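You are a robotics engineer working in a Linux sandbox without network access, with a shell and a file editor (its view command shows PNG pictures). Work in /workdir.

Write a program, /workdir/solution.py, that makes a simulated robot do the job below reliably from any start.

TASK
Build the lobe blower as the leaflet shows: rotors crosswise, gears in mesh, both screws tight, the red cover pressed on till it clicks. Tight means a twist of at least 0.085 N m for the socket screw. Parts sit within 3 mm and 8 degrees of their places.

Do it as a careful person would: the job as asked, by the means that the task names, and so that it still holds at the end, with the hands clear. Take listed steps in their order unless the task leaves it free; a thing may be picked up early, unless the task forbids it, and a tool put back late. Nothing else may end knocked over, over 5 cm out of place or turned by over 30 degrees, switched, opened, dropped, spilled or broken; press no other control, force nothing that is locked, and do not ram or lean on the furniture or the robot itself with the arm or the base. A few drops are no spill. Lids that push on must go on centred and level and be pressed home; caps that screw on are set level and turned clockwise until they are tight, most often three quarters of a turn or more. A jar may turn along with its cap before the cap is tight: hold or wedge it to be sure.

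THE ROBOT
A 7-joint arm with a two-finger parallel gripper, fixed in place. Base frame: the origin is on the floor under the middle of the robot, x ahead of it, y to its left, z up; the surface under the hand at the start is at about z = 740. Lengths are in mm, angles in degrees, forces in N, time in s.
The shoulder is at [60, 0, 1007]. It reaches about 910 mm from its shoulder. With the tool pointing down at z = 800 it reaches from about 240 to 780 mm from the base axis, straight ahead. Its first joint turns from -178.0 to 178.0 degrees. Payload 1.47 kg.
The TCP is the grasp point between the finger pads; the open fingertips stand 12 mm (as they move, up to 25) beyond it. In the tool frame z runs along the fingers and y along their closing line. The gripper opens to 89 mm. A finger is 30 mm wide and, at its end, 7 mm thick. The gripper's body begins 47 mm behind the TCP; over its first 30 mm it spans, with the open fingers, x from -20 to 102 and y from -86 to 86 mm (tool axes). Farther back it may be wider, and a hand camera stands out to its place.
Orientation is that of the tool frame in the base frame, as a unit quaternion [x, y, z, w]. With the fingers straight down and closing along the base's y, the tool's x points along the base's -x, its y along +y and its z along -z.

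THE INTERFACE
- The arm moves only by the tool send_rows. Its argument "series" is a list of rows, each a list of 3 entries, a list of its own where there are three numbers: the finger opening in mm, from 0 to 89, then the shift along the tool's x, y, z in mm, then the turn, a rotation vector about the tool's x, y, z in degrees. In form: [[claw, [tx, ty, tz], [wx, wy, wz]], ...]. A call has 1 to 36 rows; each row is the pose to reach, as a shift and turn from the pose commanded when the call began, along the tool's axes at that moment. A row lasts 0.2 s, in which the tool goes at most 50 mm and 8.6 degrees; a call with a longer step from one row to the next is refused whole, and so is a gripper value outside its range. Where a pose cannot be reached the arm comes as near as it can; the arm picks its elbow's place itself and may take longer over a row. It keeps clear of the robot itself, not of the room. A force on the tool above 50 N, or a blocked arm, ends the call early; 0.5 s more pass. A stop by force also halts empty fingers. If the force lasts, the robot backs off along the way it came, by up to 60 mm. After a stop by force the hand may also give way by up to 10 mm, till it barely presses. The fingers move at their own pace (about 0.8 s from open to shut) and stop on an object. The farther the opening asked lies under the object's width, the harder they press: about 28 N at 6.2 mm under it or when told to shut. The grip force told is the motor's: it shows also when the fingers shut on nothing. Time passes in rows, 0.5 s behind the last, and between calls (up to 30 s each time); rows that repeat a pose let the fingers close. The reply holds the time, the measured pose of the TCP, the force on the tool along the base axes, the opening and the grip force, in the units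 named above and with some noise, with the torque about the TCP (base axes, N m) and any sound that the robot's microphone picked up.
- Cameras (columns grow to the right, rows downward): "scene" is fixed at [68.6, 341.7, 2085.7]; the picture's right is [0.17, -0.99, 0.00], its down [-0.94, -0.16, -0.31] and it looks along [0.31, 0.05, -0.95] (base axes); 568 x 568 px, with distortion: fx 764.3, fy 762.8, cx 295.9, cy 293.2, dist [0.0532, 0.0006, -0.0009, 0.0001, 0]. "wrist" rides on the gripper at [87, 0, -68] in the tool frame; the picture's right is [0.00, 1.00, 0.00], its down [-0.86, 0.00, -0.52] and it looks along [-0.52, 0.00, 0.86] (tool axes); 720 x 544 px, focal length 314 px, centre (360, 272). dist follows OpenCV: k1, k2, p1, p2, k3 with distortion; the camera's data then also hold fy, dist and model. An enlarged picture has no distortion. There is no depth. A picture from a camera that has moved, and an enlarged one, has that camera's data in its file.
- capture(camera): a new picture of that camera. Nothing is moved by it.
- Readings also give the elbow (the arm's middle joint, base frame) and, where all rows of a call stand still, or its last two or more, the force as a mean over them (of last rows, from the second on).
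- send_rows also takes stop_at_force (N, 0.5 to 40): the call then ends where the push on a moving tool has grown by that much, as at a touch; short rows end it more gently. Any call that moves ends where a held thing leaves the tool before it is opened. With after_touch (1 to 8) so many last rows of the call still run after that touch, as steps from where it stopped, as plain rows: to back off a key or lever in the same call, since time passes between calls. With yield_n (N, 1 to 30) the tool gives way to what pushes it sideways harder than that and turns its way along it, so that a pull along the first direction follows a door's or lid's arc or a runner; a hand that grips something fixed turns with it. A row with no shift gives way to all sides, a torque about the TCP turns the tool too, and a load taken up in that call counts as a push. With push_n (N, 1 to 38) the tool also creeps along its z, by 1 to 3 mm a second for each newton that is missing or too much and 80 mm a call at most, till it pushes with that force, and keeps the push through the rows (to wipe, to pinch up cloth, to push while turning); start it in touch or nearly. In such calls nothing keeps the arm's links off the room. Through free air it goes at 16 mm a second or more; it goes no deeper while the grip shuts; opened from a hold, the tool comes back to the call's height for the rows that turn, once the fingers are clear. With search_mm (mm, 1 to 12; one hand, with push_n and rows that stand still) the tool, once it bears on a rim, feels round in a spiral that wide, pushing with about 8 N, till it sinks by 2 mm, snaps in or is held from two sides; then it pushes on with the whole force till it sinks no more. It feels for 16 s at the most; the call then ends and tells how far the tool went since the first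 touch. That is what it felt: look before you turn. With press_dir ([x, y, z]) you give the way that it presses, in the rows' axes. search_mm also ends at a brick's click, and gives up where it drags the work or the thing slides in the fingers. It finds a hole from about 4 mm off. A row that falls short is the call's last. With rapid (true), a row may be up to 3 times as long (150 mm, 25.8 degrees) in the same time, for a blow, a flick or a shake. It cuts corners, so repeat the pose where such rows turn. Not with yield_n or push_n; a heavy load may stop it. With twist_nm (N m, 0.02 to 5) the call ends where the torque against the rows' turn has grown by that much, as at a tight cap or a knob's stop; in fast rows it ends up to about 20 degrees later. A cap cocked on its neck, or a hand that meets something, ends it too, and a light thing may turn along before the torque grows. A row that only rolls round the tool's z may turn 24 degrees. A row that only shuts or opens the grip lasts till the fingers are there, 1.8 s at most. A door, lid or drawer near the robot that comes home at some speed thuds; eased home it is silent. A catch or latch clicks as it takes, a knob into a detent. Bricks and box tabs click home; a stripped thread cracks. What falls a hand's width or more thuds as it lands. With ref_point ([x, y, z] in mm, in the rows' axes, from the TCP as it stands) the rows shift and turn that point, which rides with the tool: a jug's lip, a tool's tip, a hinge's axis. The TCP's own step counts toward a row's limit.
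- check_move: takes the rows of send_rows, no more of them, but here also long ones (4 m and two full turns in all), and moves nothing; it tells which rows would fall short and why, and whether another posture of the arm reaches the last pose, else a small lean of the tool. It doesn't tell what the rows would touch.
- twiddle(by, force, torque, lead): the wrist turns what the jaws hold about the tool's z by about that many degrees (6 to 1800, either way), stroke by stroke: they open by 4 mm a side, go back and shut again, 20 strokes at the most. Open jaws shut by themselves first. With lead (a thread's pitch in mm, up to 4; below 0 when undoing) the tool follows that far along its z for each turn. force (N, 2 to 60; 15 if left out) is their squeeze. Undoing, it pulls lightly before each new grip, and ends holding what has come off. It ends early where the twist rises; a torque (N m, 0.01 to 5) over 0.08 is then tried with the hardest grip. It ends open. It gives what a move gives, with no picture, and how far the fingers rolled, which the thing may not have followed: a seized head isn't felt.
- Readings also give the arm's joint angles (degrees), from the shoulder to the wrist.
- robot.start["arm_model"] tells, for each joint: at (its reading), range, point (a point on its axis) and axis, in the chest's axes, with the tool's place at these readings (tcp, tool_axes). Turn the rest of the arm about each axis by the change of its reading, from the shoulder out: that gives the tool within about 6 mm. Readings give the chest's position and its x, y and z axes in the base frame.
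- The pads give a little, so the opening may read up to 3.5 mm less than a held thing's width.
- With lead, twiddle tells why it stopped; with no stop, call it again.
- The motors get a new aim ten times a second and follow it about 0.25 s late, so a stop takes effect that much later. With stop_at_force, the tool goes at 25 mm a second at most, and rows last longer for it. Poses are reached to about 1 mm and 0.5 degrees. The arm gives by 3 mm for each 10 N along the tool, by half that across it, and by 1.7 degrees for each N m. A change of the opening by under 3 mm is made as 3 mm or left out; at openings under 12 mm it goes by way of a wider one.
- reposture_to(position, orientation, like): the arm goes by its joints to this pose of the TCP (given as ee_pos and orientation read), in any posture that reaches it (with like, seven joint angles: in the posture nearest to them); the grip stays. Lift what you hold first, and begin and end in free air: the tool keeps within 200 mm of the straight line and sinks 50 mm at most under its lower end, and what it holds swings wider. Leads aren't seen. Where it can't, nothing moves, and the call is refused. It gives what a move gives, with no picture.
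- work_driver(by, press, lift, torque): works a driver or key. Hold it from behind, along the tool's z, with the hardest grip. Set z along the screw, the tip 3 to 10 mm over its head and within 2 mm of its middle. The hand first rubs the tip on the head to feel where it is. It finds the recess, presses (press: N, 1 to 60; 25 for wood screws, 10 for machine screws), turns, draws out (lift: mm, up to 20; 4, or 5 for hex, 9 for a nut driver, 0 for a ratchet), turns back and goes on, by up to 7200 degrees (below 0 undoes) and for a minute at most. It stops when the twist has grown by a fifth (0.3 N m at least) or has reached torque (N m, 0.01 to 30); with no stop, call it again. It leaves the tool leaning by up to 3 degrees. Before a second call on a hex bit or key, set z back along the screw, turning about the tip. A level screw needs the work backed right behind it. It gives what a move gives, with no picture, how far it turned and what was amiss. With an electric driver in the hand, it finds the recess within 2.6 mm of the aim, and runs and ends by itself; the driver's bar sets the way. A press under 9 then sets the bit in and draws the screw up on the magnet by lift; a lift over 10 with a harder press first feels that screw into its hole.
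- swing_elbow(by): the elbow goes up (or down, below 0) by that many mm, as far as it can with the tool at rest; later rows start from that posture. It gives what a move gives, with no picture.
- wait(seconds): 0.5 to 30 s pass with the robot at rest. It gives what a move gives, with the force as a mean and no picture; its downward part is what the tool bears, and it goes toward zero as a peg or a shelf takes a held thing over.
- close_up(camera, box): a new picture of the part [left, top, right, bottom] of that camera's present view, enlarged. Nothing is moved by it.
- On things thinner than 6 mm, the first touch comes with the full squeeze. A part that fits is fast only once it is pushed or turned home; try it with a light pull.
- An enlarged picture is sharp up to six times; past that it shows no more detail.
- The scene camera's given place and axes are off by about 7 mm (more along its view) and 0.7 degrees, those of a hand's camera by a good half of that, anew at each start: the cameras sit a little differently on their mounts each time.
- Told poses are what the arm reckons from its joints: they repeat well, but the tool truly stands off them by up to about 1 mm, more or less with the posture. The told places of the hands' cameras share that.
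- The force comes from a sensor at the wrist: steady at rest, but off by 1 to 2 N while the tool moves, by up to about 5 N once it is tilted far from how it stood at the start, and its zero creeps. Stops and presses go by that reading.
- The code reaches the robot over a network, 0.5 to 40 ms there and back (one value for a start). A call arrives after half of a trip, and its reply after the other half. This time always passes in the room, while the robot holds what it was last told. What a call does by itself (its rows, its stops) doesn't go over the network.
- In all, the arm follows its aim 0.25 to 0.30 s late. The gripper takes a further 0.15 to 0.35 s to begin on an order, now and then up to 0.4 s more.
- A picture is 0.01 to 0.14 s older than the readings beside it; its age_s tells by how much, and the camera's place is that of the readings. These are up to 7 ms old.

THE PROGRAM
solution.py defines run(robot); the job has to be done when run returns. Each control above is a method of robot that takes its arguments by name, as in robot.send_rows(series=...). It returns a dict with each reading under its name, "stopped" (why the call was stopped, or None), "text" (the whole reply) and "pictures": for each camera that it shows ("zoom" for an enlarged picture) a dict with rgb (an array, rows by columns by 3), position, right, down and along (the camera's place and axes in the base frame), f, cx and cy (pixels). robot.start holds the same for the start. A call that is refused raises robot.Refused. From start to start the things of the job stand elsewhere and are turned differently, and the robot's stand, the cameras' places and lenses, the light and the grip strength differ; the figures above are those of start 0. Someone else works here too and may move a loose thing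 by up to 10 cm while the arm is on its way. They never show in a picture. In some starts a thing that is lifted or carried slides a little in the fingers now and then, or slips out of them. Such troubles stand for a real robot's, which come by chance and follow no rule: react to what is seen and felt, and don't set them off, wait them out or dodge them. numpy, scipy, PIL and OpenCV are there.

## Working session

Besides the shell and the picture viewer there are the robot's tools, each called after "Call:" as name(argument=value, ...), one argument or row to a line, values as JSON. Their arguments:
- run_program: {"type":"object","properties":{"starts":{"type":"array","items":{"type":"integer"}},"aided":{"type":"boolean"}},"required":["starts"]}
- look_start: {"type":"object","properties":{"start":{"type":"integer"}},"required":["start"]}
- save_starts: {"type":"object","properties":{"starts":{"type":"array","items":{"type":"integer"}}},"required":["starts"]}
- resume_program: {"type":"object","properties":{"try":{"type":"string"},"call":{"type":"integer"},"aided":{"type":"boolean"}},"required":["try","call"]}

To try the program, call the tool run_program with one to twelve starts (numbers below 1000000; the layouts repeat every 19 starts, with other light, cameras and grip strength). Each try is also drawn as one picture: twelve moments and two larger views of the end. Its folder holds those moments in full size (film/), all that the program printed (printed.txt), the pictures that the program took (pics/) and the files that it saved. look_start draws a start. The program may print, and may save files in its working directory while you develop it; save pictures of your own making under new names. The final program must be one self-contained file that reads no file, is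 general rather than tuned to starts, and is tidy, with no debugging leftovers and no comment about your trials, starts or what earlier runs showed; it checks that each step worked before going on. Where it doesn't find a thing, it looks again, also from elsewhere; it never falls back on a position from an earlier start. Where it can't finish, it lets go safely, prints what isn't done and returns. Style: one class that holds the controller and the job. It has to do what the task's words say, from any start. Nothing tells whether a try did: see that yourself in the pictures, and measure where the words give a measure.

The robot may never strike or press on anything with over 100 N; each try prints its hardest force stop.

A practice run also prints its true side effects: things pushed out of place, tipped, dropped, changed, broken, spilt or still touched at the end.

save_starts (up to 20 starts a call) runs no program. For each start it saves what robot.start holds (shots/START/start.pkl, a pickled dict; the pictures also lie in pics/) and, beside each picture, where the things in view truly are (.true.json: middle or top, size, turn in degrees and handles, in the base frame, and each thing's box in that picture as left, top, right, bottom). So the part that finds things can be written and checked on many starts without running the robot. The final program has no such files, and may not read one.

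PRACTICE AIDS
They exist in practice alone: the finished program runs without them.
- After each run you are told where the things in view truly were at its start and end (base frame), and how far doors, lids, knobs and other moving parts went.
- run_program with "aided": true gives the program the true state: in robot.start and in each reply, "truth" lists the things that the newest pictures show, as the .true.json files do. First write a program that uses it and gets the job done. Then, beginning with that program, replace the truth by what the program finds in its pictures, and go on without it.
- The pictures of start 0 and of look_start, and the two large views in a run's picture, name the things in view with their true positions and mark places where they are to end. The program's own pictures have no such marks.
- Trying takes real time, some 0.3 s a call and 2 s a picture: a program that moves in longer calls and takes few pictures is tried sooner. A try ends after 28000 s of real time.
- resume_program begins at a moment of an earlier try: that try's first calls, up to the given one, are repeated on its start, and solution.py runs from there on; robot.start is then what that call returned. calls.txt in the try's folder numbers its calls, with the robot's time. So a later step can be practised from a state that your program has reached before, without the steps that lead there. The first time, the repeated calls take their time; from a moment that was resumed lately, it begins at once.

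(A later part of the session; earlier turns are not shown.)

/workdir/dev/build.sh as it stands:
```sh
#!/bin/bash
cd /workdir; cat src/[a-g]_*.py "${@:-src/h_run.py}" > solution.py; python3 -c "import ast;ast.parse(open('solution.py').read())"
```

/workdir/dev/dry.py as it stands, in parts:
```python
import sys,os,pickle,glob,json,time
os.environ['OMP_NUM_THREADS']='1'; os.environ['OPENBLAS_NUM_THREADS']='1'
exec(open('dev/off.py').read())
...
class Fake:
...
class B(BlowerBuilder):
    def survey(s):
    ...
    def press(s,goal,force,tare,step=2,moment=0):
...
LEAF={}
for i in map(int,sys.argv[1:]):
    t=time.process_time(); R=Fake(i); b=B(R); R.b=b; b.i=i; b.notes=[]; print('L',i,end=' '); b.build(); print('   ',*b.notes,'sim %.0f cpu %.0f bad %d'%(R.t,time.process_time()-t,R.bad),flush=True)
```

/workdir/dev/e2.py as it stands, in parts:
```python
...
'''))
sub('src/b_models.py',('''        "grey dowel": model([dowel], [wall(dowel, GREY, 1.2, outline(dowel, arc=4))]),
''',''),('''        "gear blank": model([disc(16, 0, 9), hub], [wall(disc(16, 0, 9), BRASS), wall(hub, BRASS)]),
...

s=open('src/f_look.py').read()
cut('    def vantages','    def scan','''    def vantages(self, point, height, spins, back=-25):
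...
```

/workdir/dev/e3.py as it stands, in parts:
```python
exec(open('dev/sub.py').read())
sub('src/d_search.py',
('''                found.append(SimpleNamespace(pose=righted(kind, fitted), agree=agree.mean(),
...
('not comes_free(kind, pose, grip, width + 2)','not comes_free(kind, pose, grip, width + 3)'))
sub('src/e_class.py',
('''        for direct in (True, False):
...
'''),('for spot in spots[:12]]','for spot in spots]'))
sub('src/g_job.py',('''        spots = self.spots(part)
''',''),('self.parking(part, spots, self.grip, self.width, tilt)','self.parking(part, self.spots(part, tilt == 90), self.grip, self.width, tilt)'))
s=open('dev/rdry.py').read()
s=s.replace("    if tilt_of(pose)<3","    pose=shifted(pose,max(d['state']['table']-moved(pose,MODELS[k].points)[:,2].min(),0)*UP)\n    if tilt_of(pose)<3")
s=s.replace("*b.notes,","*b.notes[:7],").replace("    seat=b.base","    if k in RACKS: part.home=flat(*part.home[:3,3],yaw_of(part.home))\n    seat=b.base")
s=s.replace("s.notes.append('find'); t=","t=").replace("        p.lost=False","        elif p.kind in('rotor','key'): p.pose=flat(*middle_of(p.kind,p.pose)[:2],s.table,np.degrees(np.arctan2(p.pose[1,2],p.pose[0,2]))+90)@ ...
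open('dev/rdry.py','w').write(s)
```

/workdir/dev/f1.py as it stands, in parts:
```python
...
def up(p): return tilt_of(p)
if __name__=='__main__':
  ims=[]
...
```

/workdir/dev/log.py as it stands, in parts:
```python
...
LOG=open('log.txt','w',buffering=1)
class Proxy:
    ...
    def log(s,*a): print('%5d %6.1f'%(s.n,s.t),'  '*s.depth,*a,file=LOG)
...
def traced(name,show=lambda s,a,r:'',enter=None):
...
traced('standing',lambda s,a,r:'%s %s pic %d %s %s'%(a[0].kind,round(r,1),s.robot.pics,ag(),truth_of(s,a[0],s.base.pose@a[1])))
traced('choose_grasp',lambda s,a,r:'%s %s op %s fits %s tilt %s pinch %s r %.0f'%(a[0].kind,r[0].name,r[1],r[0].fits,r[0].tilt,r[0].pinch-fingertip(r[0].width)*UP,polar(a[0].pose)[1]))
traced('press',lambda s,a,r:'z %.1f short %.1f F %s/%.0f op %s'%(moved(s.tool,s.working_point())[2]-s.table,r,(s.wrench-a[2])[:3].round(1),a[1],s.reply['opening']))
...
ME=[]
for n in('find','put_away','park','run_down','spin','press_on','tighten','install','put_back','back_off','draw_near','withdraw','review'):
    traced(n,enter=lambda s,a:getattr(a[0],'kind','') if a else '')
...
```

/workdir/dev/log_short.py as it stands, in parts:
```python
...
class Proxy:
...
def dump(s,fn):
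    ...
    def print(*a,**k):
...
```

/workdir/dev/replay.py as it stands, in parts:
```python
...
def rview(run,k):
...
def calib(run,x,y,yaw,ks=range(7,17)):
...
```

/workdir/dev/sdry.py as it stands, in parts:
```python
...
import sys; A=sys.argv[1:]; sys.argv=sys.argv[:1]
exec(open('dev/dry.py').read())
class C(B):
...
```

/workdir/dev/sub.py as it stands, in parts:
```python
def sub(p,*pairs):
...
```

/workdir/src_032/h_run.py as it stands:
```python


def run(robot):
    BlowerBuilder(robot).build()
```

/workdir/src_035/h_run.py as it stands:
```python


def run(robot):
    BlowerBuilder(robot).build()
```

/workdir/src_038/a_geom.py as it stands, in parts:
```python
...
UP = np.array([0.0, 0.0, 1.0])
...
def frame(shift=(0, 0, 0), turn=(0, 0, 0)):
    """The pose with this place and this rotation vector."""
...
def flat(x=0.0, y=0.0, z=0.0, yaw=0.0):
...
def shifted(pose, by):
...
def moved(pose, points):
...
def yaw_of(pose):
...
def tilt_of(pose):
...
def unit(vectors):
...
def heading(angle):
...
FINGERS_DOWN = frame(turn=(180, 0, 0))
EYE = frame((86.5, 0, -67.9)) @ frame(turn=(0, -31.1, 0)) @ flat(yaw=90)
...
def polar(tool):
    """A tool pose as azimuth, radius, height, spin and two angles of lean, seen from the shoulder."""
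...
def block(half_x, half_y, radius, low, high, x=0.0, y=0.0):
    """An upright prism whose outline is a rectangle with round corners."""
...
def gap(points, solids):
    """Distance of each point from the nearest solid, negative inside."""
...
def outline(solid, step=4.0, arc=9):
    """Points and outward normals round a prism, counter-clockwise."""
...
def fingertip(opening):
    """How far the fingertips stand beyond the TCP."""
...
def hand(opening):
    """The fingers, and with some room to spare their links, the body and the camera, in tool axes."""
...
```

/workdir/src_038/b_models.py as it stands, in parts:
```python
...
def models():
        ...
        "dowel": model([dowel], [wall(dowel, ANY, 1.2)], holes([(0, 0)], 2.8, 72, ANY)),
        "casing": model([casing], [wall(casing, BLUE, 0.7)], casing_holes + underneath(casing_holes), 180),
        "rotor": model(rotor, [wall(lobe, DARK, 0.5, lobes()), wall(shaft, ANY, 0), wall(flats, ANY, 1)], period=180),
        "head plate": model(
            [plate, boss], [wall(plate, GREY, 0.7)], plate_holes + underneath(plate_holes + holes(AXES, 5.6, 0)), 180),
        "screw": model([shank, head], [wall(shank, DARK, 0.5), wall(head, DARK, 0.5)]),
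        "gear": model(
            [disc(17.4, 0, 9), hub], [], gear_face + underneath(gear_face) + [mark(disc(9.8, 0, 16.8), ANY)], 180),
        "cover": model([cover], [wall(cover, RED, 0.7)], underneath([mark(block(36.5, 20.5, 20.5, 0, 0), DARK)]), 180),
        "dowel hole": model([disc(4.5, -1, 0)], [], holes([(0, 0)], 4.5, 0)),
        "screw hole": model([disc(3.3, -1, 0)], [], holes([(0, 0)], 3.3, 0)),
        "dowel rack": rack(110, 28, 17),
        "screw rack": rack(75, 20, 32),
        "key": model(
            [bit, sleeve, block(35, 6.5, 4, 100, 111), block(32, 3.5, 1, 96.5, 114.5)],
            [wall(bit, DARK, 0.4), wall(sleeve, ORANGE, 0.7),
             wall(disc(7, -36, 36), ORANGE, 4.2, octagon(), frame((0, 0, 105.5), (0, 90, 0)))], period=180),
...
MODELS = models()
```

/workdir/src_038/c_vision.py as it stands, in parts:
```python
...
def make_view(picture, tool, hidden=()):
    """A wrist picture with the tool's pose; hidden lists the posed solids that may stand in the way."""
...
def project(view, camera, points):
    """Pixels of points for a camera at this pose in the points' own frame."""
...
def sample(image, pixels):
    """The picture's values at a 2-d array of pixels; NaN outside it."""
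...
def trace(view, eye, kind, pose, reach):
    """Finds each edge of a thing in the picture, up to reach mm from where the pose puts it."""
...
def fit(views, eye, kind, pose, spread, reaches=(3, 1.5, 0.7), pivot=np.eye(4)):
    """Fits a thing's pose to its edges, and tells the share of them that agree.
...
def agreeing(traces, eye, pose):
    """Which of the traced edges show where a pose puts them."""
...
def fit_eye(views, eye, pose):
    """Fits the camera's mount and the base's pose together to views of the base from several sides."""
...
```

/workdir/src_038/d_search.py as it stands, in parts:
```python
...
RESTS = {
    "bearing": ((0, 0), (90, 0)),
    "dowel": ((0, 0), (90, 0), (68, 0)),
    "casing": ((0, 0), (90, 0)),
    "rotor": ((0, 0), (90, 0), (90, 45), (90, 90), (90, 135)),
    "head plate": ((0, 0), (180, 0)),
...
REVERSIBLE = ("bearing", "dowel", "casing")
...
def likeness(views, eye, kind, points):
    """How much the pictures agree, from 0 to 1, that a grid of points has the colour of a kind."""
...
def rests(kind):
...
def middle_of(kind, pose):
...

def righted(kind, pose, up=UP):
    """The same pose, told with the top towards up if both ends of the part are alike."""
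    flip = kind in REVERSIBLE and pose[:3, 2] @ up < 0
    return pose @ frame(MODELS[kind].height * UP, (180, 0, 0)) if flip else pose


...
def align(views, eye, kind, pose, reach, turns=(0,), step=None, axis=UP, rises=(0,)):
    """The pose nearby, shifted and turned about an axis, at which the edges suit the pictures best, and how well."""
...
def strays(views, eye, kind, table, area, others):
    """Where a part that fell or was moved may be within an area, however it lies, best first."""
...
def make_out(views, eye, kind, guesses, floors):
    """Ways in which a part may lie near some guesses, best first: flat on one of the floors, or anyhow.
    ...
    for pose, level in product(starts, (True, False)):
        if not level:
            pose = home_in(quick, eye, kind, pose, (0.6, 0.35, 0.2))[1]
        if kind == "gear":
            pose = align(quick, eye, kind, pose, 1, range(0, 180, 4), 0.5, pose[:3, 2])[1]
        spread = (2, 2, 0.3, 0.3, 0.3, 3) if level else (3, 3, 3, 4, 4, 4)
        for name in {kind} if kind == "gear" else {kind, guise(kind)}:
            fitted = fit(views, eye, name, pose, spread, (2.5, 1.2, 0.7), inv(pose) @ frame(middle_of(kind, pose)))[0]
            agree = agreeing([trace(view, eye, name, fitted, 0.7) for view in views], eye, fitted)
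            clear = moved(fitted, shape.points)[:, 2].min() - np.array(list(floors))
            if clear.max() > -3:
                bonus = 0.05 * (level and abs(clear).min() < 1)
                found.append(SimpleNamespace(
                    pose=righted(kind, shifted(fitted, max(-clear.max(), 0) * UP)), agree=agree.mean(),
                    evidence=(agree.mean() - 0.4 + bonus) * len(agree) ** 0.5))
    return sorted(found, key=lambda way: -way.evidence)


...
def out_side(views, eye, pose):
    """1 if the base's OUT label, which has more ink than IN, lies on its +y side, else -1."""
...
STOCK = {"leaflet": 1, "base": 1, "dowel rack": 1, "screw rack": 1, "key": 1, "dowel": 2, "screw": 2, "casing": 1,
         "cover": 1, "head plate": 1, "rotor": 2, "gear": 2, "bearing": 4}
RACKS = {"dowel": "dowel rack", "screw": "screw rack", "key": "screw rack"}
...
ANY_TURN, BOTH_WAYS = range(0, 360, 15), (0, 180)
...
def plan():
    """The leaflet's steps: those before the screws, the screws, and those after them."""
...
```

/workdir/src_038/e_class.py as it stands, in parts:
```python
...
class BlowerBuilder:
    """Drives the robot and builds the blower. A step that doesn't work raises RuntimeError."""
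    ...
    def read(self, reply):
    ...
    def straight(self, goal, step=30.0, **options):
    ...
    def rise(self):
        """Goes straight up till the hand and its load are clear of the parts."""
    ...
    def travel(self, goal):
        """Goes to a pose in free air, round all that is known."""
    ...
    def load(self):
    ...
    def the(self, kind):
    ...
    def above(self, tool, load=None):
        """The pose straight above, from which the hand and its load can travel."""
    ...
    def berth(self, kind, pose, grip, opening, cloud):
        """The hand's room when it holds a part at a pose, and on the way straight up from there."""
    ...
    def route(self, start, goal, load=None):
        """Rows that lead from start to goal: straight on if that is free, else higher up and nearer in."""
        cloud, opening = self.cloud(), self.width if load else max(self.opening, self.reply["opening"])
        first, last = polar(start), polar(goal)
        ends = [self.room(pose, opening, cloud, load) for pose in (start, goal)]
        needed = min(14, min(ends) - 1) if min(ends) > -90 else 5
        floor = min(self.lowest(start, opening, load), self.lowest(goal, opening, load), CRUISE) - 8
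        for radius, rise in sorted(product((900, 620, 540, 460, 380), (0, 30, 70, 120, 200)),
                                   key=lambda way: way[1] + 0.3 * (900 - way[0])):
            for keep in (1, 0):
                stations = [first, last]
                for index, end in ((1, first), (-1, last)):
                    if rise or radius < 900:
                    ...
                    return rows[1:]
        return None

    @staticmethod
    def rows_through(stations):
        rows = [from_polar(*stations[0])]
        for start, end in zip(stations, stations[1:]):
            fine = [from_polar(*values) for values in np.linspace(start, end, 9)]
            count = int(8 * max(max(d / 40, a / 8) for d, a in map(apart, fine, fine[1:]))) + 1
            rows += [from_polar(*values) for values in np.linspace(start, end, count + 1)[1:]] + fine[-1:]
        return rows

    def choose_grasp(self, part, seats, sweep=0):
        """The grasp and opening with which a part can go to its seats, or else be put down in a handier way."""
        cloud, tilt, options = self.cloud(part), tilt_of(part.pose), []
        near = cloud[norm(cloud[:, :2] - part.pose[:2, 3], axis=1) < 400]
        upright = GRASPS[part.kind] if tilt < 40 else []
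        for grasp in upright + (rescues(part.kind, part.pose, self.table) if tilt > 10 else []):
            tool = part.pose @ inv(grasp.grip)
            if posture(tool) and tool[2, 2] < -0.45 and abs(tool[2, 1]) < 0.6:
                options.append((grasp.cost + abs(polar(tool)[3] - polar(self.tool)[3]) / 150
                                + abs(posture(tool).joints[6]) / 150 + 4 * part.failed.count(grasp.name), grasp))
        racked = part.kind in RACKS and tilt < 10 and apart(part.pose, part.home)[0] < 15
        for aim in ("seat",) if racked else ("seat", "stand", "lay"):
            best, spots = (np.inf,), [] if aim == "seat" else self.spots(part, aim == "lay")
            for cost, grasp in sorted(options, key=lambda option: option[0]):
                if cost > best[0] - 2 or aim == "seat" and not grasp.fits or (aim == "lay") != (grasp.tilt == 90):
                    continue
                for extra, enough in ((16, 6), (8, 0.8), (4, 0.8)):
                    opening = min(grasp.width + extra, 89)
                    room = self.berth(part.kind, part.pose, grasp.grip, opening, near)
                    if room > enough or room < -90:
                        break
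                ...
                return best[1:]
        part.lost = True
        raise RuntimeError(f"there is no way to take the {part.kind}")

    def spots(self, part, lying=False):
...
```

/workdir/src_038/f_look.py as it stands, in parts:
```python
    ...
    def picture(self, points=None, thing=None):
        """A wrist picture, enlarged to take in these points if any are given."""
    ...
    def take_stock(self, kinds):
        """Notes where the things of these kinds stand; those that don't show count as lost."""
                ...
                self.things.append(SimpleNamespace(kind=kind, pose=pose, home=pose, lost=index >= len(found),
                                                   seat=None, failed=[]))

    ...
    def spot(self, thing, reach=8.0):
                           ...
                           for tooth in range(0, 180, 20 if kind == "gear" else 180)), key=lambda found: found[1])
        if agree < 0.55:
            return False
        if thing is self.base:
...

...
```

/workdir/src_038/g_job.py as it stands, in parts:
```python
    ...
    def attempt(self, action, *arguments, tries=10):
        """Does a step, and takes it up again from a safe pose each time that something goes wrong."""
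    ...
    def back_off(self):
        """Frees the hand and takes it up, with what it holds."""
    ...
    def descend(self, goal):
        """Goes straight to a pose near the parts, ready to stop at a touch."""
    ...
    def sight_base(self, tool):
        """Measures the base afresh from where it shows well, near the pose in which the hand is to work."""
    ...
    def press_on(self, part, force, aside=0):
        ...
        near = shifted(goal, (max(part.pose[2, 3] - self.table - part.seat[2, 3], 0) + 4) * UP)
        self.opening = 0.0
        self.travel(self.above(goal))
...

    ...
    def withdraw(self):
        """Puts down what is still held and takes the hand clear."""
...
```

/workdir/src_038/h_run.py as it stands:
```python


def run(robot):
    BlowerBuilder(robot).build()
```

View /workdir/pics/m.png

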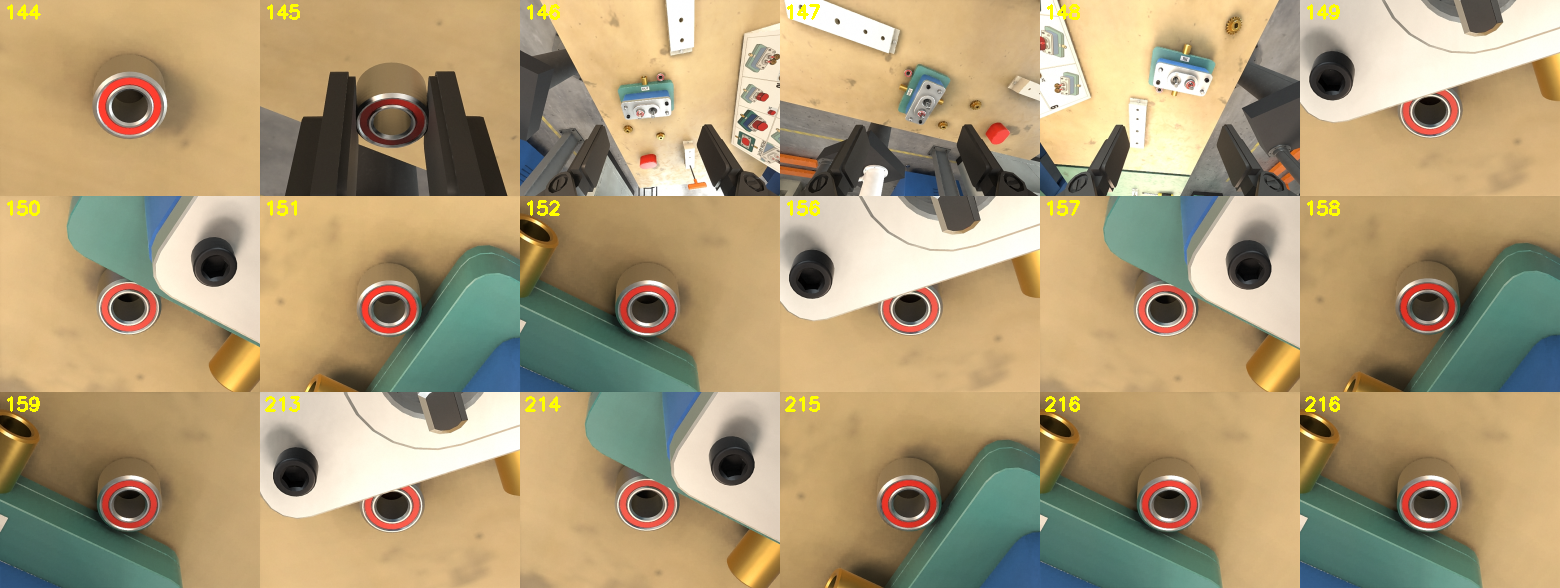

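```bash
cd /workdir; ls dev; cat > dev/near.py <<'E'
"""Monte Carlo: parts that land right beside the base; can they be taken?  near.py seed n kinds"""
import sys,os,pickle,glob,json,time
os.environ['OMP_NUM_THREADS']='1'; os.environ['OPENBLAS_NUM_THREADS']='1'
src=open('dev/dry.py').read(); exec(src[:src.index('for i in map(int')])
def scene(i,kind,late):
    R=Fake(i); b=B(R); R.b=b; b.i=i; b.notes=[]; b.survey(); steps=sum(plan(),[]); idx=[k for k,s in enumerate(steps) if s.kind==kind][-1 if late else 0]
    for s in steps[:idx]:
        t=next(t for t in b.things if t.kind==s.kind and t.seat is None); t.seat=s.seat; t.pose=b.base.pose@s.seat
    return b,next(t for t in b.things if t.kind==kind and t.seat is None),steps[idx]
def beside(b,part,rest,rng,g):
    cloud=b.cloud(part); d=heading(rng.uniform(0,360)); P=flat(*b.base.pose[:3,3],rng.uniform(0,360))@rest
    for r in np.arange(40,220,.5):
        Q=shifted(P,r*d)
        if gap(moved(inv(b.base.pose)@Q,MODELS[part.kind].points),MODELS['base'].solids).min()>g: break
    return Q if gap(moved(inv(Q),cloud),MODELS[part.kind].solids).min()>-.5 else None
if __name__=='__main__':
  rng=np.random.default_rng(int(sys.argv[1])); n=int(sys.argv[2])
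  for kind in sys.argv[3].split(','):
    for (tilt,roll),rest in zip(RESTS[kind],rests(kind)):
        if len(sys.argv)>4 and tilt not in eval(sys.argv[4]) or tilt in(68,65,115,70,120) or tilt in (0,180) and kind in('dowel','screw','key') or roll in(45,135): continue
        res=''; t0=time.process_time()
        while len(res)<n:
            i=int(rng.integers(19)); b,part,st=scene(i,kind,rng.random()<.7); Q=beside(b,part,rest,rng,rng.uniform(0,6))
            if Q is None: continue
            part.pose=Q
            try: g,o=b.choose_grasp(part,[b.base.pose@st.drop]); res+='F' if g.fits else 'l' if g.tilt==90 else 's'
            except RuntimeError: res+='-'
        print(kind,tilt,roll,res,'cpu %.1f'%((time.process_time()-t0)/n),flush=True)
E
timeout 280 python3 dev/near.py 1 14 bearing,dowel,screw,rotor > /tmp/n1.txt 2>&1 &
timeout 280 python3 dev/near.py 2 14 "gear,cover,head plate,casing" > /tmp/n2.txt 2>&1; wait; cat /tmp/n1.txt /tmp/n2.txt
```

```text
b1.py
b2.py
ba.py
build.sh
d13.py
dbg.py
dry.py
e1.py
e2.py
e3.py
e4.py
e5.py
eye5.pkl
f1.py
f2.py
f3.py
final_035.py
final_038.py
g1.py
g2.py
g3.py
gv.py
k1.py
kin_t.py
lf.sh
lg.sh
lib0.py
lie.py
lie2.py
log.py
log_short.py
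meas.py
meas2.py
mont.py
off.py
p1.py
pl.sh
pm.py
pv.py
q1.py
r1.py
r2.py
rdry.py
replay.py
res.py
s0.py
s1.py
s2.py
s3.py
s4.py
sdry.py
shorts.py
slips.py
st.py
sub.py
sv.py
t1.py
t2.py
t3.py
t4.py
t5.py
tab.py
v0.py
x1.py
x2.py
x20.py
x21.py
x3.py
x4.py
x5.py
x6.py
x7.py
x8.py
x9.py
xlib.py
y1.py
bearing 0 0 -sFFFF--FFFFF- cpu 3.1
bearing 90 0 slssslssslss-l cpu 3.0
dowel 90 0 llsssslsslsssl cpu 1.3
screw 88 0 lllllsll-lslls cpu 2.2
rotor 0 0 FFFFFFFFFFFFFF cpu 0.3
rotor 90 0 sllssslsssssll cpu 5.5
gear 0 0 FFFFsF-FFFFFFF cpu 2.2
gear 90 0 ssssssssssssss cpu 4.8
gear 135 0 -lls--slls-l-- cpu 3.1
gear 180 0 ll-llll-llllll cpu 2.5
cover 0 0 sFFFFFFFFFFFFs cpu 0.3
```

```bash
cd /workdir; cat > /tmp/v.py <<'E'
exec(open('/workdir/dev/replay.py').read())
run='038_start122'; eye,pose,err=calib(run,437,336,42); table=pose[2,3]; print(pose[:3,3],err)
import pickle; pickle.dump((eye,pose),open('/tmp/eye122.pkl','wb'))
V=[rview(run,k) for k in (138,139,140)]; base=flat(*pose[:3,3],yaw_of(pose))
others=[SimpleNamespace(kind='base',pose=base,seat=None)]
G=strays(V,eye,'cover',table,[(350,750),(100,500)],others)
for g in G[:6]: print(middle_of('cover',g.pose),tilt_of(g.pose),g.merit)
C=[rview(run,k) for k in (141,142,143,144)]
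W=make_out(C,eye,'cover',[g.pose for g in G[:3]],{table})
for w in W: print(middle_of('cover',w.pose),round(tilt_of(w.pose)),round(w.agree,2),round(w.evidence,1))
pickle.dump(W,open('/tmp/W.pkl','wb'))
E
time python3 /tmp/v.py; cat dev/x21.py; cat dev/x9.py
```

```text
[437.25 335.15 738.78] 0.12222179606751668
[563.71 342.82 751.45] 180.0 0.5768294622079826
[564.18 342.24 764.12] 8.537736462515939e-07 0.5616495023285463
[564.18 342.24 752.07] 178.26565518184023 0.557778499050116
[563.24 343.29 767.07] 24.938532715534173 0.4349347874868103
[568.74 335.1  759.44] 85.96472647729779 0.41500605851588973
[566.87 339.43 764.73] 31.221477536309823 0.3834619546547444
[564.06 341.92 764.36] 0 0.78 7.8
[564.06 341.93 764.37] 0 0.78 7.6
[564.06 341.92 764.39] 0 0.78 6.8
[564.06 341.93 764.39] 0 0.78 6.8
[564.18 341.86 751.9 ] 179 0.61 5.9
[564.09 341.92 751.64] 180 0.56 4.9
[564.1  341.91 751.65] 180 0.56 4.8
[564.13 341.91 751.79] 179 0.6 4.7
[564.13 341.91 751.78] 179 0.6 4.6
[564.12 341.91 751.77] 179 0.59 4.3
[560.58 349.33 762.16] 89 0.2 -2.8

def run(robot):
    global print
    import builtins; _p=builtins.print
    s=restore(robot,'032_start46',63) if 0 else None
    f=open('/workdir/runs/032_start46/ctx.pkl','rb')
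    while 1:
        c=pickle.load(f)
        if c['pic']==63: break
    s=BlowerBuilder(Proxy(robot)); s.__dict__.update(c['state'][0]); s.overview=[]; R=s.robot
    part=s.held; s.held=None; s.read(robot.start); s.aim=s.tool; s.opening=16.
    def print(*a,**k):
        if k: return _p(*a,**k)
        R.log('PRINT',*a); _p(*a)
    steps=plan()[1]; other=next(t for t in s.things if t.kind=='screw' and t is not part)
    steps[0].part=other; st=steps[1]; st.part=part; part.seat=st.seat; part.pose=s.base.pose@shifted(st.drop,1.9*UP); out=[]
    try:
        part.seat=None; part.pose=s.base.pose@shifted(st.seat,7.7*UP); s.back_off()
        s.attempt(s.fetch,part,[s.base.pose@st.drop]); pose=s.seat_for(st.drop); g0=s.grip.copy(); mg=s.measure_grip; s.measure_grip=lambda **k:True
        for ax in ((1.8,0,0),(-1.8,0,0),(0,1.8,0),(0,-1.8,0)):
            s.grip=g0@frame((0,0,20))@frame(turn=ax)@frame((0,0,-20)); R.log('TILT',ax)
            try: out.append(round(float(s.lower(pose,st.way)),1))
            except RuntimeError as e: out.append(str(e))
            s.rise()
        s.grip=g0; s.measure_grip=mg; _p(out)
        s.attempt(s.install,st)
        for x in steps[::-1]: s.attempt(s.tighten,s.the('key'),x.part)
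        _p('done')
    except Exception: traceback.print_exc(file=LOG); _p(traceback.format_exc()[-300:])

def run(robot):
    s=BlowerBuilder(Proxy(robot)); R=s.robot; rng=np.random.default_rng(int(abs(robot.start['pictures']['wrist']['rgb'].astype(int).sum())))
    global print
    import builtins; _p=builtins.print
    def print(*a,**k):
        if k: return _p(*a,**k)
        R.log('PRINT',*a)
    try: s.attempt(s.survey)
    except Exception: traceback.print_exc(file=LOG); return
    kinds=list(rng.permutation(['key','rotor','screw','dowel','bearing']))+list(rng.permutation(['gear','cover','head plate','casing']))[:2]; out=[]
    try:
      for kind in kinds:
        if R.t>1500: break
        kind=str(kind); part=min((t for t in s.others() if t.kind==kind),key=lambda t:polar(t.pose)[1]+rng.uniform(0,150)); seats=[part.home if kind=='key' else flat(*from_polar(polar(part.pose)[0],520,800,0)[:3,3])]
        try:
            s.attempt(s.fetch,part,seats)
            goal=s.above(shifted(s.tool,(s.base.pose[:3,3]-s.tool[:3,3])*(1,1,0)*rng.uniform(.05,.6)),s.load())
            lean=rng.choice([30,55,80]) if kind in('gear','cover','head plate','casing','bearing') else 0
            az,r,z=polar(goal)[:3]
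            for _ in range(20):
                a=rng.uniform(0,360); g=from_polar(az,min(r,660),z,polar(goal)[3],*(lean*heading(a)[:2])); g=s.above(g,s.load()); route=s.route(s.tool,g,s.load()) if posture(g) else None
                if route: break
            if not route: route=[s.tool]*3
            s.send(route); s.held=None; s.set_opening(min(s.width+25,89.)); part.pose=flat(*s.tool[:2,3],s.table); part.lost=True; part.failed=[]
        except (RuntimeError,R.Refused) as e: R.log('SKIP',kind,e)
        t=R.t; R.log('DROP',kind,lean)
        try:
            s.back_off(); s.attempt(s.fetch,part,seats); s.attempt(lambda: (s.fetch(part,seats),s.park())); out.append('%s ok %.0f'%(kind,R.t-t))
        except (RuntimeError,R.Refused) as e:
            out.append('%s FAIL %s'%(kind,e)); s.withdraw()
        R.log('RESULT',out[-1])
    except Exception: traceback.print_exc(file=LOG); out.append('CRASH')
    _p('; '.join(out)); R.log('END'); dump(s,'end.pkl')
real	0m23.091s
user	0m22.637s
sys	0m0.131s
```

```bash
cd /workdir; cat > /tmp/v2.py <<'E'
exec(open('/workdir/dev/replay.py').read())
import pickle
eye,pose=pickle.load(open('/tmp/eye122.pkl','rb')); W=pickle.load(open('/tmp/W.pkl','rb')); run='038_start122'
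pts,nor=outline(block(39,23,23,0,38))
ins=np.arange(-1,9,.5); print(ins)
def prof(v,eye,P):
    p=pts[None]-ins[:,None,None]*nor[None]+38*UP
    s=sample(v.log,project(v,inv(P)@v.tool@eye,p)).mean(-1); s=s-s[5]; return np.nanpercentile(s,[25,50,75],axis=1)
for k in (141,142,143,144,145): print(k,prof(rview(run,k),eye,W[0].pose),sep='\n')
v=rview(run,136); P=flat(717,99,pose[2,3],51); P=align([v],eye,'cover',P,8,range(-4,5))[1]; P,a=fit([v],eye,'cover',P,(2,2,.2,.02,.02,3)); print(a,prof(v,eye,P),sep='\n')
E
python3 /tmp/v2.py
```

```text
[-1.  -0.5  0.   0.5  1.   1.5  2.   2.5  3.   3.5  4.   4.5  5.   5.5  6.   6.5  7.   7.5  8.   8.5]
141
[[-0.24 -0.12 -0.01 -0.01 -0.01  0.   -0.01 -0.01 -0.47 -0.74 -0.98 -0.95 -0.97 -0.97 -0.98 -0.97 -0.99 -0.97 -0.99 -0.97]
 [ 0.05  0.03  0.07  0.01 -0.    0.    0.    0.   -0.22 -0.56 -0.75 -0.76 -0.78 -0.81 -0.82 -0.81 -0.84 -0.85 -0.87 -0.86]
 [ 0.13  0.14  0.16  0.02  0.    0.    0.01  0.02 -0.08 -0.39 -0.65 -0.65 -0.66 -0.66 -0.67 -0.71 -0.73 -0.73 -0.75 -0.75]]
142
[[-0.04  0.13  0.02 -0.   -0.01  0.   -0.   -0.28 -0.72 -0.74 -0.76 -0.79 -0.77 -0.78 -0.79 -0.79 -0.79 -0.83 -0.82 -0.83]
 [ 0.14  0.2   0.13  0.02  0.01  0.    0.   -0.   -0.05 -0.46 -0.62 -0.64 -0.67 -0.67 -0.66 -0.68 -0.69 -0.7  -0.71 -0.72]
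 [ 0.23  0.3   0.21  0.22  0.02  0.    0.01  0.01  0.16  0.23 -0.21 -0.51 -0.51 -0.53 -0.54 -0.56 -0.58 -0.59 -0.6  -0.61]]
143
[[-0.05 -0.03 -0.02  0.   -0.01  0.   -0.   -0.01 -0.6  -0.65 -0.68 -0.69 -0.69 -0.73 -0.74 -0.73 -0.75 -0.76 -0.8  -0.81]
 [ 0.06  0.08  0.03  0.02  0.    0.    0.    0.   -0.1  -0.37 -0.5  -0.53 -0.54 -0.57 -0.61 -0.65 -0.67 -0.68 -0.69 -0.7 ]
 [ 0.15  0.16  0.1   0.04  0.01  0.    0.01  0.02  0.08 -0.2  -0.41 -0.45 -0.49 -0.51 -0.53 -0.55 -0.59 -0.61 -0.62 -0.64]]
144
[[-0.31 -0.1  -0.1  -0.01 -0.01  0.   -0.   -0.11 -0.66 -0.73 -0.9  -0.99 -1.   -1.07 -1.1  -1.14 -1.16 -1.16 -1.21 -1.22]
 [-0.06  0.08  0.04  0.    0.    0.    0.   -0.   -0.34 -0.59 -0.73 -0.75 -0.77 -0.8  -0.81 -0.84 -0.87 -0.91 -0.94 -0.97]
 [ 0.19  0.21  0.15  0.01  0.01  0.    0.01  0.01 -0.07 -0.2  -0.66 -0.7  -0.72 -0.74 -0.76 -0.79 -0.8  -0.84 -0.86 -0.88]]
145
[[-0.   -0.01  0.   -0.01 -0.01  0.   -0.01 -0.03 -0.29 -0.52 -0.61 -0.63 -0.65 -0.69 -0.75 -0.75 -0.77 -0.78 -0.79 -0.8 ]
 [ 0.03  0.05  0.06  0.    0.    0.   -0.    0.   -0.06 -0.38 -0.43 -0.5  -0.52 -0.55 -0.58 -0.63 -0.64 -0.65 -0.65 -0.67]
 [ 0.11  0.1   0.11  0.02  0.02  0.    0.01  0.01  0.04  0.09 -0.33 -0.45 -0.46 -0.49 -0.51 -0.53 -0.58 -0.59 -0.59 -0.61]]
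1.0
[[-0.19 -0.17 -0.17 -0.14 -0.06  0.   -0.01 -0.01 -0.01 -0.01 -0.01 -0.01 -0.   -0.01 -0.01 -0.01 -0.01 -0.01 -0.01 -0.01]
 [-0.02  0.   -0.01 -0.11 -0.01  0.   -0.   -0.    0.   -0.    0.    0.    0.   -0.    0.   -0.   -0.    0.    0.   -0.  ]
 [ 0.09  0.1   0.09  0.02  0.02  0.    0.    0.01  0.01  0.01  0.01  0.01  0.01  0.01  0.01  0.01  0.01  0.01  0.01  0.01]]
```

```bash
cd /workdir; cat > /tmp/e.py <<'E'
exec(open('/workdir/dev/sub.py').read())
sub('src/b_models.py',("block(36.5, 20.5, 20.5, 0, 0)","block(35.8, 19.8, 19.8, 0, 0)"))
sub('src/d_search.py',
('''def righted(kind, pose, up=UP):
    """The same pose, told with the top towards up if both ends of the part are alike."""
    flip = kind in REVERSIBLE and pose[:3, 2] @ up < 0
    return pose @ frame(MODELS[kind].height * UP, (180, 0, 0)) if flip else pose
''','''def flipped(kind, pose):
    return pose @ frame(MODELS[kind].height * UP, (180, 0, 0))


def righted(kind, pose, up=UP):
    """The same pose, told with the top towards up if both ends of the part are alike."""
    return flipped(kind, pose) if kind in REVERSIBLE and pose[:3, 2] @ up < 0 else pose


def wrong_way(views, eye, kind, pose):
    """Whether a pose has the cover's ends mixed up. They have one outline, but the open end is dark inside its rim."""
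    votes = 0
    for view, (end, hollow) in product(views, ((pose, False), (flipped(kind, pose), True)) if kind == "cover" else ()):
        camera, (rim, normals) = inv(end) @ view.tool @ eye, outline(MODELS[kind].solids[0])
        rings = np.array([rim - inset * normals + MODELS[kind].height * UP for inset in (1.5, 6)])
        shade = np.diff(sample(view.log, project(view, camera, rings)).mean(-1), axis=0)
        if unit(camera[:3, 3] - MODELS[kind].height * UP)[2] > 0.25 and np.isfinite(shade).any():
            votes += 1 if (np.nanmedian(shade) < -0.2) != hollow else -1
    return votes > 0
'''),
('''            agree = agreeing([trace(view, eye, name, fitted, 0.7) for view in views], eye, fitted)
''','''            fitted = flipped(kind, fitted) if wrong_way(views, eye, kind, fitted) else fitted
            agree = agreeing([trace(view, eye, name, fitted, 0.7) for view in views], eye, fitted)
'''))
sub('src/f_look.py',("        if agree < 0.55:\n","        if agree < 0.55 or wrong_way([view], self.eye, kind, pose):\n"),
 ("seat=None, failed=[]))","seat=None, failed=[], cramped=False))"))
sub('src/e_class.py',
('''"""The grasp and opening with which a part can go to its seats, or else be put down in a handier way."""''',
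 '''"""The grasp and opening with which a part can go to its seats, or else be put down in a handier way, if any."""'''),
('''        part.lost = True
        raise RuntimeError(f"there is no way to take the {part.kind}")
''','''        return None

    def choose_drag(self, part):
        """A tool pose with the shut fingertips on a part's top, and the shift that takes the part into the open."""
        shape, cloud = MODELS[part.kind], self.cloud(part)
        points = moved(part.pose, shape.points)
        top = points[points[:, 2] > points[:, 2].max() - 1].mean(0)

        def space(shift):
            return gap(moved(inv(shifted(part.pose, shift)), cloud), shape.solids).min()

        shifts = [shift for shift in 40 * np.array([heading(angle) for angle in range(0, 360, 20)])
                  if min(space(shift * share) for share in (0.1, 0.3, 0.6)) > min(space(0), 1) - 0.5
                  and self.over_bench(np.array([top + shift]), shape.size / 2)[0]]
        shifts.sort(key=lambda shift: abs(polar(frame(top + shift))[1] - 500) / 5 - min(space(shift), 50))
        tips = ((0, 0), (0, 8), (0, -8), (0, 12), (0, -12), (20, -15), (-20, 15), (40, -15), (-40, 15))
        for shift, (lean, aside) in product(shifts[:4], tips):
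            tools = [flat(*top, yaw) @ frame(turn=(0, lean, 0)) @ flat(aside, 0, fingertip(0)) @ FINGERS_DOWN
                     for yaw in ANY_TURN]
            rooms = [min(self.berth(part.kind, shifted(part.pose, shift * share), inv(tool) @ part.pose, 0, cloud)
                         for share in (0, 0.4, 1)) for tool in tools]
            if max(rooms) > 1.5:
                return tools[np.argmax(rooms)], shift
        raise RuntimeError(f"there is no way to get at the {part.kind}")

    def over_bench(self, places, radius):
        """Which of some places have the bench all round them, a little farther out than radius."""
        places = places * (1, 1, 0) + self.table * UP
        around = np.array([places + (radius + 25) * heading(angle) for angle in range(0, 360, 30)])
        return likeness(self.overview, self.eye, "bench", around)
'''))
E
grep -n "inside\b" src/e_class.py
```

```text
297:        inside = np.sort(likeness(self.overview, self.eye, "bench", around), axis=0)[2] > 0.4
300:        spots = [grid[k] for k in np.argsort(distance / 15 - np.minimum(space, 60)) if inside[k] and space[k] > 8]
```

```bash
cd /workdir; python3 - <<'E'
s=open('/tmp/e.py').read()
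a=s.index("\n    def over_bench"); b=s.index("'''))",a)
s=s[:a]+s[b:]
s=s.replace('''        shifts = [shift for shift in 40 * np.array([heading(angle) for angle in range(0, 360, 20)])
                  if min(space(shift * share) for share in (0.1, 0.3, 0.6)) > min(space(0), 1) - 0.5
                  and self.over_bench(np.array([top + shift]), shape.size / 2)[0]]
''','''        shifts = 40 * np.array([heading(angle) for angle in range(0, 360, 20)])
        beyond = np.array([(*top[:2], self.table) + shifts * share for share in (1.5, 2, 2.5)])
        shifts = [shift for shift in shifts[likeness(self.overview, self.eye, "bench", beyond).max(0) > 0.4]
                  if min(space(shift * share) for share in (0.1, 0.3, 0.6)) > min(space(0), 1) - 0.5]
''')
s+='''
sub('src/g_job.py',
("""            planned = part.pose
            grasp, self.opening = self.choose_grasp(part, seats, sweep)
""","""            planned, choice = part.pose, self.choose_grasp(part, seats, sweep)
            if choice is None:
                if part.cramped and (part.kind not in RACKS or tilt_of(part.pose) > 10):
                    self.drag(part)
                part.cramped = part.lost = True
                raise RuntimeError(f"there was no room to take the {part.kind}")
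            grasp, self.opening = choice
"""),
("""    def grasp(self, part, grasp):
""","""    def drag(self, part):
        \\"\\"\\"Draws a part that the fingers can't get round into the open, with their tips on its top.\\"\\"\\"
        tool, shift = self.choose_drag(part)
        self.opening, part.lost = 0.0, False
        self.travel(self.above(tool))
        part.lost = True
        self.descend(shifted(tool, 5 * UP))
        self.press(shifted(tool, -5 * UP), 5, self.rest(), 1)
        self.straight(shifted(self.aim, shift), 4, stop_at_force=15)
        part.pose = shifted(part.pose, (self.tool - tool)[:3, 3] * (1, 1, 0))
        self.rise()

    def grasp(self, part, grasp):
"""))
'''
s=s.replace('''        self.opening, part.lost = 0.0, False''','''        self.opening = 0.0''')
open('/tmp/e.py','w').write(s)
E
python3 /tmp/e.py; cat src/*.py | awk 'length>120'; sed -i 's/failed=\[\])/failed=[],cramped=False)/g' dev/dry.py
python3 - <<'E'
s=open('/workdir/dev/near.py').read()
a=s.index("            try: g,o="); b=s.index("        print(kind,tilt")
s=s[:a]+'''            c=b.choose_grasp(part,[b.base.pose@st.drop]); n_=0
            while c is None and n_<2:
                n_+=1
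                try: tool,shift=b.choose_drag(part)
                except RuntimeError: break
                part.pose=shifted(part.pose,shift); c=b.choose_grasp(part,[b.base.pose@st.drop])
            res+=('.' if not n_ else str(n_)) if c else 'X' if part.pose is Q else '-'
'''+s[b:]
open('/workdir/dev/near.py','w').write(s)
s=open('/workdir/dev/log.py').read()
s=s.replace("traced('choose_grasp',lambda s,a,r:'%s","traced('choose_drag',lambda s,a,r:'%s %s'%(polar(r[0]),r[1]))\ntraced('choose_grasp',lambda s,a,r:'NONE' if r is None else '%s").replace("for n in('find','put_away',","for n in('drag','find','put_away',")
open('/workdir/dev/log.py','w').write(s)
E
cat > dev/x30.py <<'E'

import glob,json
def run(robot):
    global print
    import builtins; _p=builtins.print
    s=BlowerBuilder(Proxy(robot)); R=s.robot; s.picture(); off=s.eye_offsets[0]
    def print(*a,**k):
        if k: return _p(*a,**k)
        R.log('PRINT',*a); _p(*a)
    run,b,done,kind=('038_start122',(437,336,42),14,'cover') if abs(R.start['t']-2113)>4 and 0 else CASE
    fs=sorted([f for f in glob.glob(f'/workdir/runs/{run}/pics/*.png') if '/000_' not in f],key=lambda f:int(f.split('/')[-1].split('_')[0]))
    def rview(k):
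        p=json.load(open(fs[k-1][:-4]+'.json')); p['rgb']=cv2.imread(fs[k-1])[...,::-1]
        told=shifted(frame(p['position'],Rotation.from_matrix(np.c_[p['right'],p['down'],p['along']]).as_rotvec(degrees=True))@inv(EYE),off)
        return make_view(p,told,[(told,hand(89)[:10])])
    try:
        first=next(k for k,f in enumerate(fs,1) if 'zoom' in f); V=[rview(k) for k in range(first+1,first+11)]
        pose=fit([rview(first)],EYE,'base',flat(*b[:2],740,b[2]),(8,8,4,.5,.5,3),(8,5,3,1.5,.7))[0]
        s.eye,pose,err=fit_eye(V,EYE,pose); s.table=pose[2,3]; s.overview=[rview(k) for k in range(1,first)]
        s.take_stock(list(STOCK)); s.base=s.the('base'); s.base.pose=flat(*pose[:3,3],yaw_of(pose)+90*(1-out_side(V,s.eye,pose)))
        s.felt_over_seen=739.9-s.table; R.log('CAL',pose[:3,3],err)
        steps=sum(plan(),[])
        for st in steps[:done]:
            st.part=t=next(t for t in s.things if t.kind==st.kind and t.seat is None); t.seat=st.seat; t.pose=s.base.pose@st.seat; t.lost=False
        part=next(t for t in s.things if t.kind==kind and t.seat is None); part.pose=flat(*s.tool[:2,3],s.table); part.lost=True
        s.opening=30.; s.back_off(); s.sight_base(s.tool)
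        for st in steps[done:done+MORE]: s.attempt(s.install,st)
        s.withdraw(); _p('done')
    except Exception: traceback.print_exc(file=LOG); _p(traceback.format_exc()[-300:])
E
echo "CASE=('038_start107',(461,329,41),11,'bearing'); MORE=1" > dev/case.py; dev/build.sh dev/log.py dev/x30.py dev/case.py
(timeout 900 python3 dev/near.py 1 14 bearing,screw,gear > /tmp/n1.txt 2>&1 &) ; cat > /tmp/v3.py <<'E'
exec(open('/workdir/dev/replay.py').read())
import pickle
eye,pose=pickle.load(open('/tmp/eye122.pkl','rb')); W=pickle.load(open('/tmp/W.pkl','rb')); run='038_start122'
C=[rview(run,k) for k in (141,142,143,144)]
for w in make_out(C,eye,'cover',[W[0].pose],{pose[2,3]})[:4]: print(middle_of('cover',w.pose),round(tilt_of(w.pose)),round(w.agree,2),round(w.evidence,1))
v=rview(run,136); P=flat(717,99,pose[2,3],51); P=align([v],eye,'cover',P,8,range(-4,5))[1]; print(wrong_way([v],eye,'cover',P),wrong_way([v],eye,'cover',flipped('cover',P)),wrong_way([rview(run,145)],eye,'cover',W[0].pose))
E
python3 /tmp/v3.py; sed -n 1438,1447p runs/038_start107/calls.txt; sed -n 1446,1454p runs/038_start122/calls.txt; cat /tmp/n1.txt
```

```text
[564.13 341.9  751.47] 180 0.84 11.3
[564.07 341.91 751.7 ] 180 0.8 10.2
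[564.07 341.9  751.71] 180 0.79 10.1
[564.13 341.9  751.48] 180 0.84 10.1
False True True
1438 2106.7 s send_rows
1439 2107.6 s send_rows
1440 2107.6 s close_up
1441 2110.8 s send_rows
1442 2112.2 s send_rows
1443 2113.1 s send_rows
1444 2114.1 s send_rows
1445 2116.9 s send_rows
1446 2116.9 s capture
1447 2119.3 s send_rows
1446 2103.4 s swing_elbow
1447 2103.4 s close_up
1448 2108.8 s send_rows
1449 2110.1 s send_rows
1450 2111.1 s send_rows
1451 2112.0 s send_rows
1452 2113.7 s send_rows
1453 2113.7 s capture
1454 2116.1 s send_rows
```

Call:
resume_program(
  try="038_start107",
  call=1443,
  aided=true,
)

```text
start 107: the program ran to its end; ended at 2393 s after 159 calls; force stops 0; side effects: none; picture: runs/039_start107/film.png
truly, at the start (base frame, mm): blower base plate middle [461.0, 329.0, 752.0], turned 41.0 degrees; rotor casing middle [465.0, 590.0, 758.0], turned -42.0 degrees; head plate middle [627.0, 385.0, 749.0], turned -22.0 degrees; sealed bearing middle [313.0, 463.0, 747.0], turned -131.0 degrees; sealed bearing middle [575.0, 491.0, 747.0], turned 47.0 degrees; dowel pin middle [410.0, 537.0, 781.0], turned -45.0 degrees; lobe rotor middle [377.0, 417.0, 785.0], turned 141.0 degrees; timing gear middle [604.0, 209.0, 748.0], turned 131.0 degrees; sealed bearing middle [171.0, 563.0, 747.0], turned -86.0 degrees; sealed bearing middle [262.0, 538.0, 747.0], turned -39.0 degrees; dowel pin middle [438.0, 509.0, 781.0], turned -45.0 degrees; lobe rotor middle [324.0, 785.0, 785.0], turned -162.0 degrees; timing gear middle [478.0, 169.0, 748.0], turned -20.0 degrees; socket screw middle [739.0, 223.0, 775.0], turned -45.0 degrees; socket screw middle [767.0, 194.0, 775.0], turned -45.0 degrees; gear cover middle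 [649.0, 52.0, 759.0], turned -124.0 degrees
truly, at the end (base frame, mm): blower base plate middle [460.0, 329.0, 752.0], turned 41.0 degrees; rotor casing middle [460.0, 329.0, 783.0], turned 41.0 degrees; head plate middle [460.0, 328.0, 811.0], turned 41.0 degrees; dowel pin middle [510.0, 352.0, 786.0], turned -64.0 degrees; lobe rotor middle [448.0, 318.0, 799.0], turned 41.0 degrees; timing gear middle [604.0, 209.0, 748.0], turned 131.0 degrees; sealed bearing middle [472.0, 339.0, 820.0], turned -165.0 degrees; sealed bearing middle [448.0, 318.0, 820.0], turned -58.0 degrees; dowel pin middle [410.0, 305.0, 786.0], turned 26.0 degrees; lobe rotor middle [472.0, 339.0, 799.0], turned -50.0 degrees; timing gear middle [478.0, 169.0, 748.0], turned -20.0 degrees; socket screw middle [430.0, 282.0, 787.0], turned -81.0 degrees; socket screw middle [490.0, 375.0, 787.0], turned -7.0 degrees; gear cover middle [649.0, 52.0, 759.0], turned -124.0 degrees; leaflet middle [779.0, 545.0, 873.0], turned -40.0 degrees; hex key middle [815.0, 150.0, 802.0], turned 45.0 degrees
Trying again, as there was no room to take the bearing.
Trying again, as there was no room to take the bearing.
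done
```

```bash
cd /workdir; cat /tmp/n1.txt; r=$(ls -d runs/039*); cut -c1-190 $r/log.txt | head -70
```

```text
bearing 0 0 1.....11.....1 cpu 3.5
bearing 90 0 ............1. cpu 3.4
screw 88 0 .............. cpu 2.1
gear 0 0 ........X..... cpu 2.0
gear 90 0 ......1....... cpu 6.9
gear 135 0 .11.1.11...1.1 cpu 4.2
gear 180 0 .......1...1.. cpu 2.7
    1 2113.1  CAL [460.58 328.67 740.1 ] 0.11565363784548206
    1 2113.1  > back_off 
    7 2149.0  spot base True pic 2 [1.0, 0.98, 0.96] [460.2  328.51 740.46  41.16   0.  ] TRUE d=[-0.2  0.5 -1. ] dyaw=-0.2 tilt=0/0.0 z=[ 0. 25.] 
    7 2149.0  > install bearing
    7 2149.0    > find bearing
   25 2177.9      make_out 4 pic 9 [452. 407. 748.] 0:11.2(0.90) 0:11.2(0.90) 0:10.4(0.86)
   25 2177.9      recognise_part bearing True [452.82 406.71 740.12   0.76   0.13] TRUE d=[ 0.2  0.3 -0.6] dyaw=0.0 tilt=180/0.1 z=[ 0. 15.] cpu 15
   25 2177.9    choose_grasp NONE cpu 7
   25 2177.9    RAISE fetch RuntimeError('there was no room to take the bearing')
   25 2177.9  PRINT Trying again, as there was no room to take the bearing.
   25 2177.9  > back_off 
   28 2195.7  > install bearing
   28 2195.7    > find bearing
   46 2223.7      make_out 4 pic 16 [453. 407. 748.] 0:10.8(0.88) 0:10.8(0.88) 1:9.8(0.88)
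   46 2223.7      recognise_part bearing True [452.77 406.7  740.14 -17.12   0.22] TRUE d=[ 0.2  0.3 -0.6] dyaw=0.0 tilt=180/0.2 z=[ 0. 15.] cpu 14
   46 2223.7    choose_grasp NONE cpu 7
   46 2223.7    > drag bearing
   46 2223.7      choose_drag [ 46.81 565.81 779.5   88.19  -0.    -0.  ] [-30.64  25.71   0.  ] 
   57 2255.5      press z 14.6 short 4.6 F [ 0.1 -0.2  5.5]/5 op 0.0 
   60 2261.7    RAISE fetch RuntimeError('there was no room to take the bearing')
   60 2261.7  PRINT Trying again, as there was no room to take the bearing.
   60 2261.7  > back_off 
   63 2264.9  > install bearing
   63 2264.9    > find bearing
   80 2291.3      make_out 4 pic 23 [420. 432. 748.] 0:12.0(0.89) 0:12.0(0.89) 0:11.0(0.90)
   80 2291.3      recognise_part bearing True [420.97 432.39 740.11   9.86   0.08]  cpu 14
   80 2291.3    choose_grasp bearing (22, 0, 90, 0) op 38 fits True tilt 0 pinch [ 0.  0. -6.] r 563 
   83 2303.1    spot bearing True pic 24 [0.21, 0.32, 0.94] [420.85 432.48 740.12   9.86   0.08]  
   95 2320.1    measure_grip CLRT pic 25 [0.93, 0.9, 0.89] [0.3 0.2 0. ] [-0.  -0.4 -0. ] op 22.0 TRUE d=[ 0.5 -0.2 -0. ] dyaw=0.0 tilt=179/0.8 z=[119. 134.] 
   97 2323.4    spot base True pic 26 [0.96] [459.7  328.54 739.94  41.09   0.  ] TRUE d=[ 0.3  0.5 -0.4] dyaw=-0.1 tilt=0/0.0 z=[ 0. 25.] 
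  100 2325.8    measure_grip T pic 27 [0.91, 0.89, 0.89] [0. 0. 0.] [-0. -0. -0.] op 22.0 TRUE d=[-0.7  0.2  0.3] dyaw=0.0 tilt=180/0.4 z=[113. 128.] 
  110 2336.4    press z 99.7 short 0.2 F [0.3 0.4 0.6]/6 op 22.0 
  117 2344.7    press z 81.8 short 0.3 F [ 0.7 -0.1 -0.2]/6 op 22.0 
  123 2351.5    press z 76.3 short 0.9 F [-1.6 -1.2 12.7]/12 op 22.0 
  128 2357.5    > press_on bearing
  148 2379.9      press z 87.0 short -0.3 F [ 3.7  2.4 22.3]/44 op 0.0 
  151 2383.3      press z 86.5 short 2.2 F [ 3.   2.2 29.3]/28 op 0.0 
  155 2388.3  > withdraw 
  155 2388.3    > back_off 
```

```bash
cd /workdir; echo "CASE=('038_start122',(437,336,42),14,'cover'); MORE=1" > dev/case.py; dev/build.sh dev/log.py dev/x30.py dev/case.py; (timeout 1500 python3 dev/near.py 2 10 "cover,head plate,casing,key,dowel" > /tmp/n2.txt 2>&1 &); sleep 1
```

```text
(no output)
```

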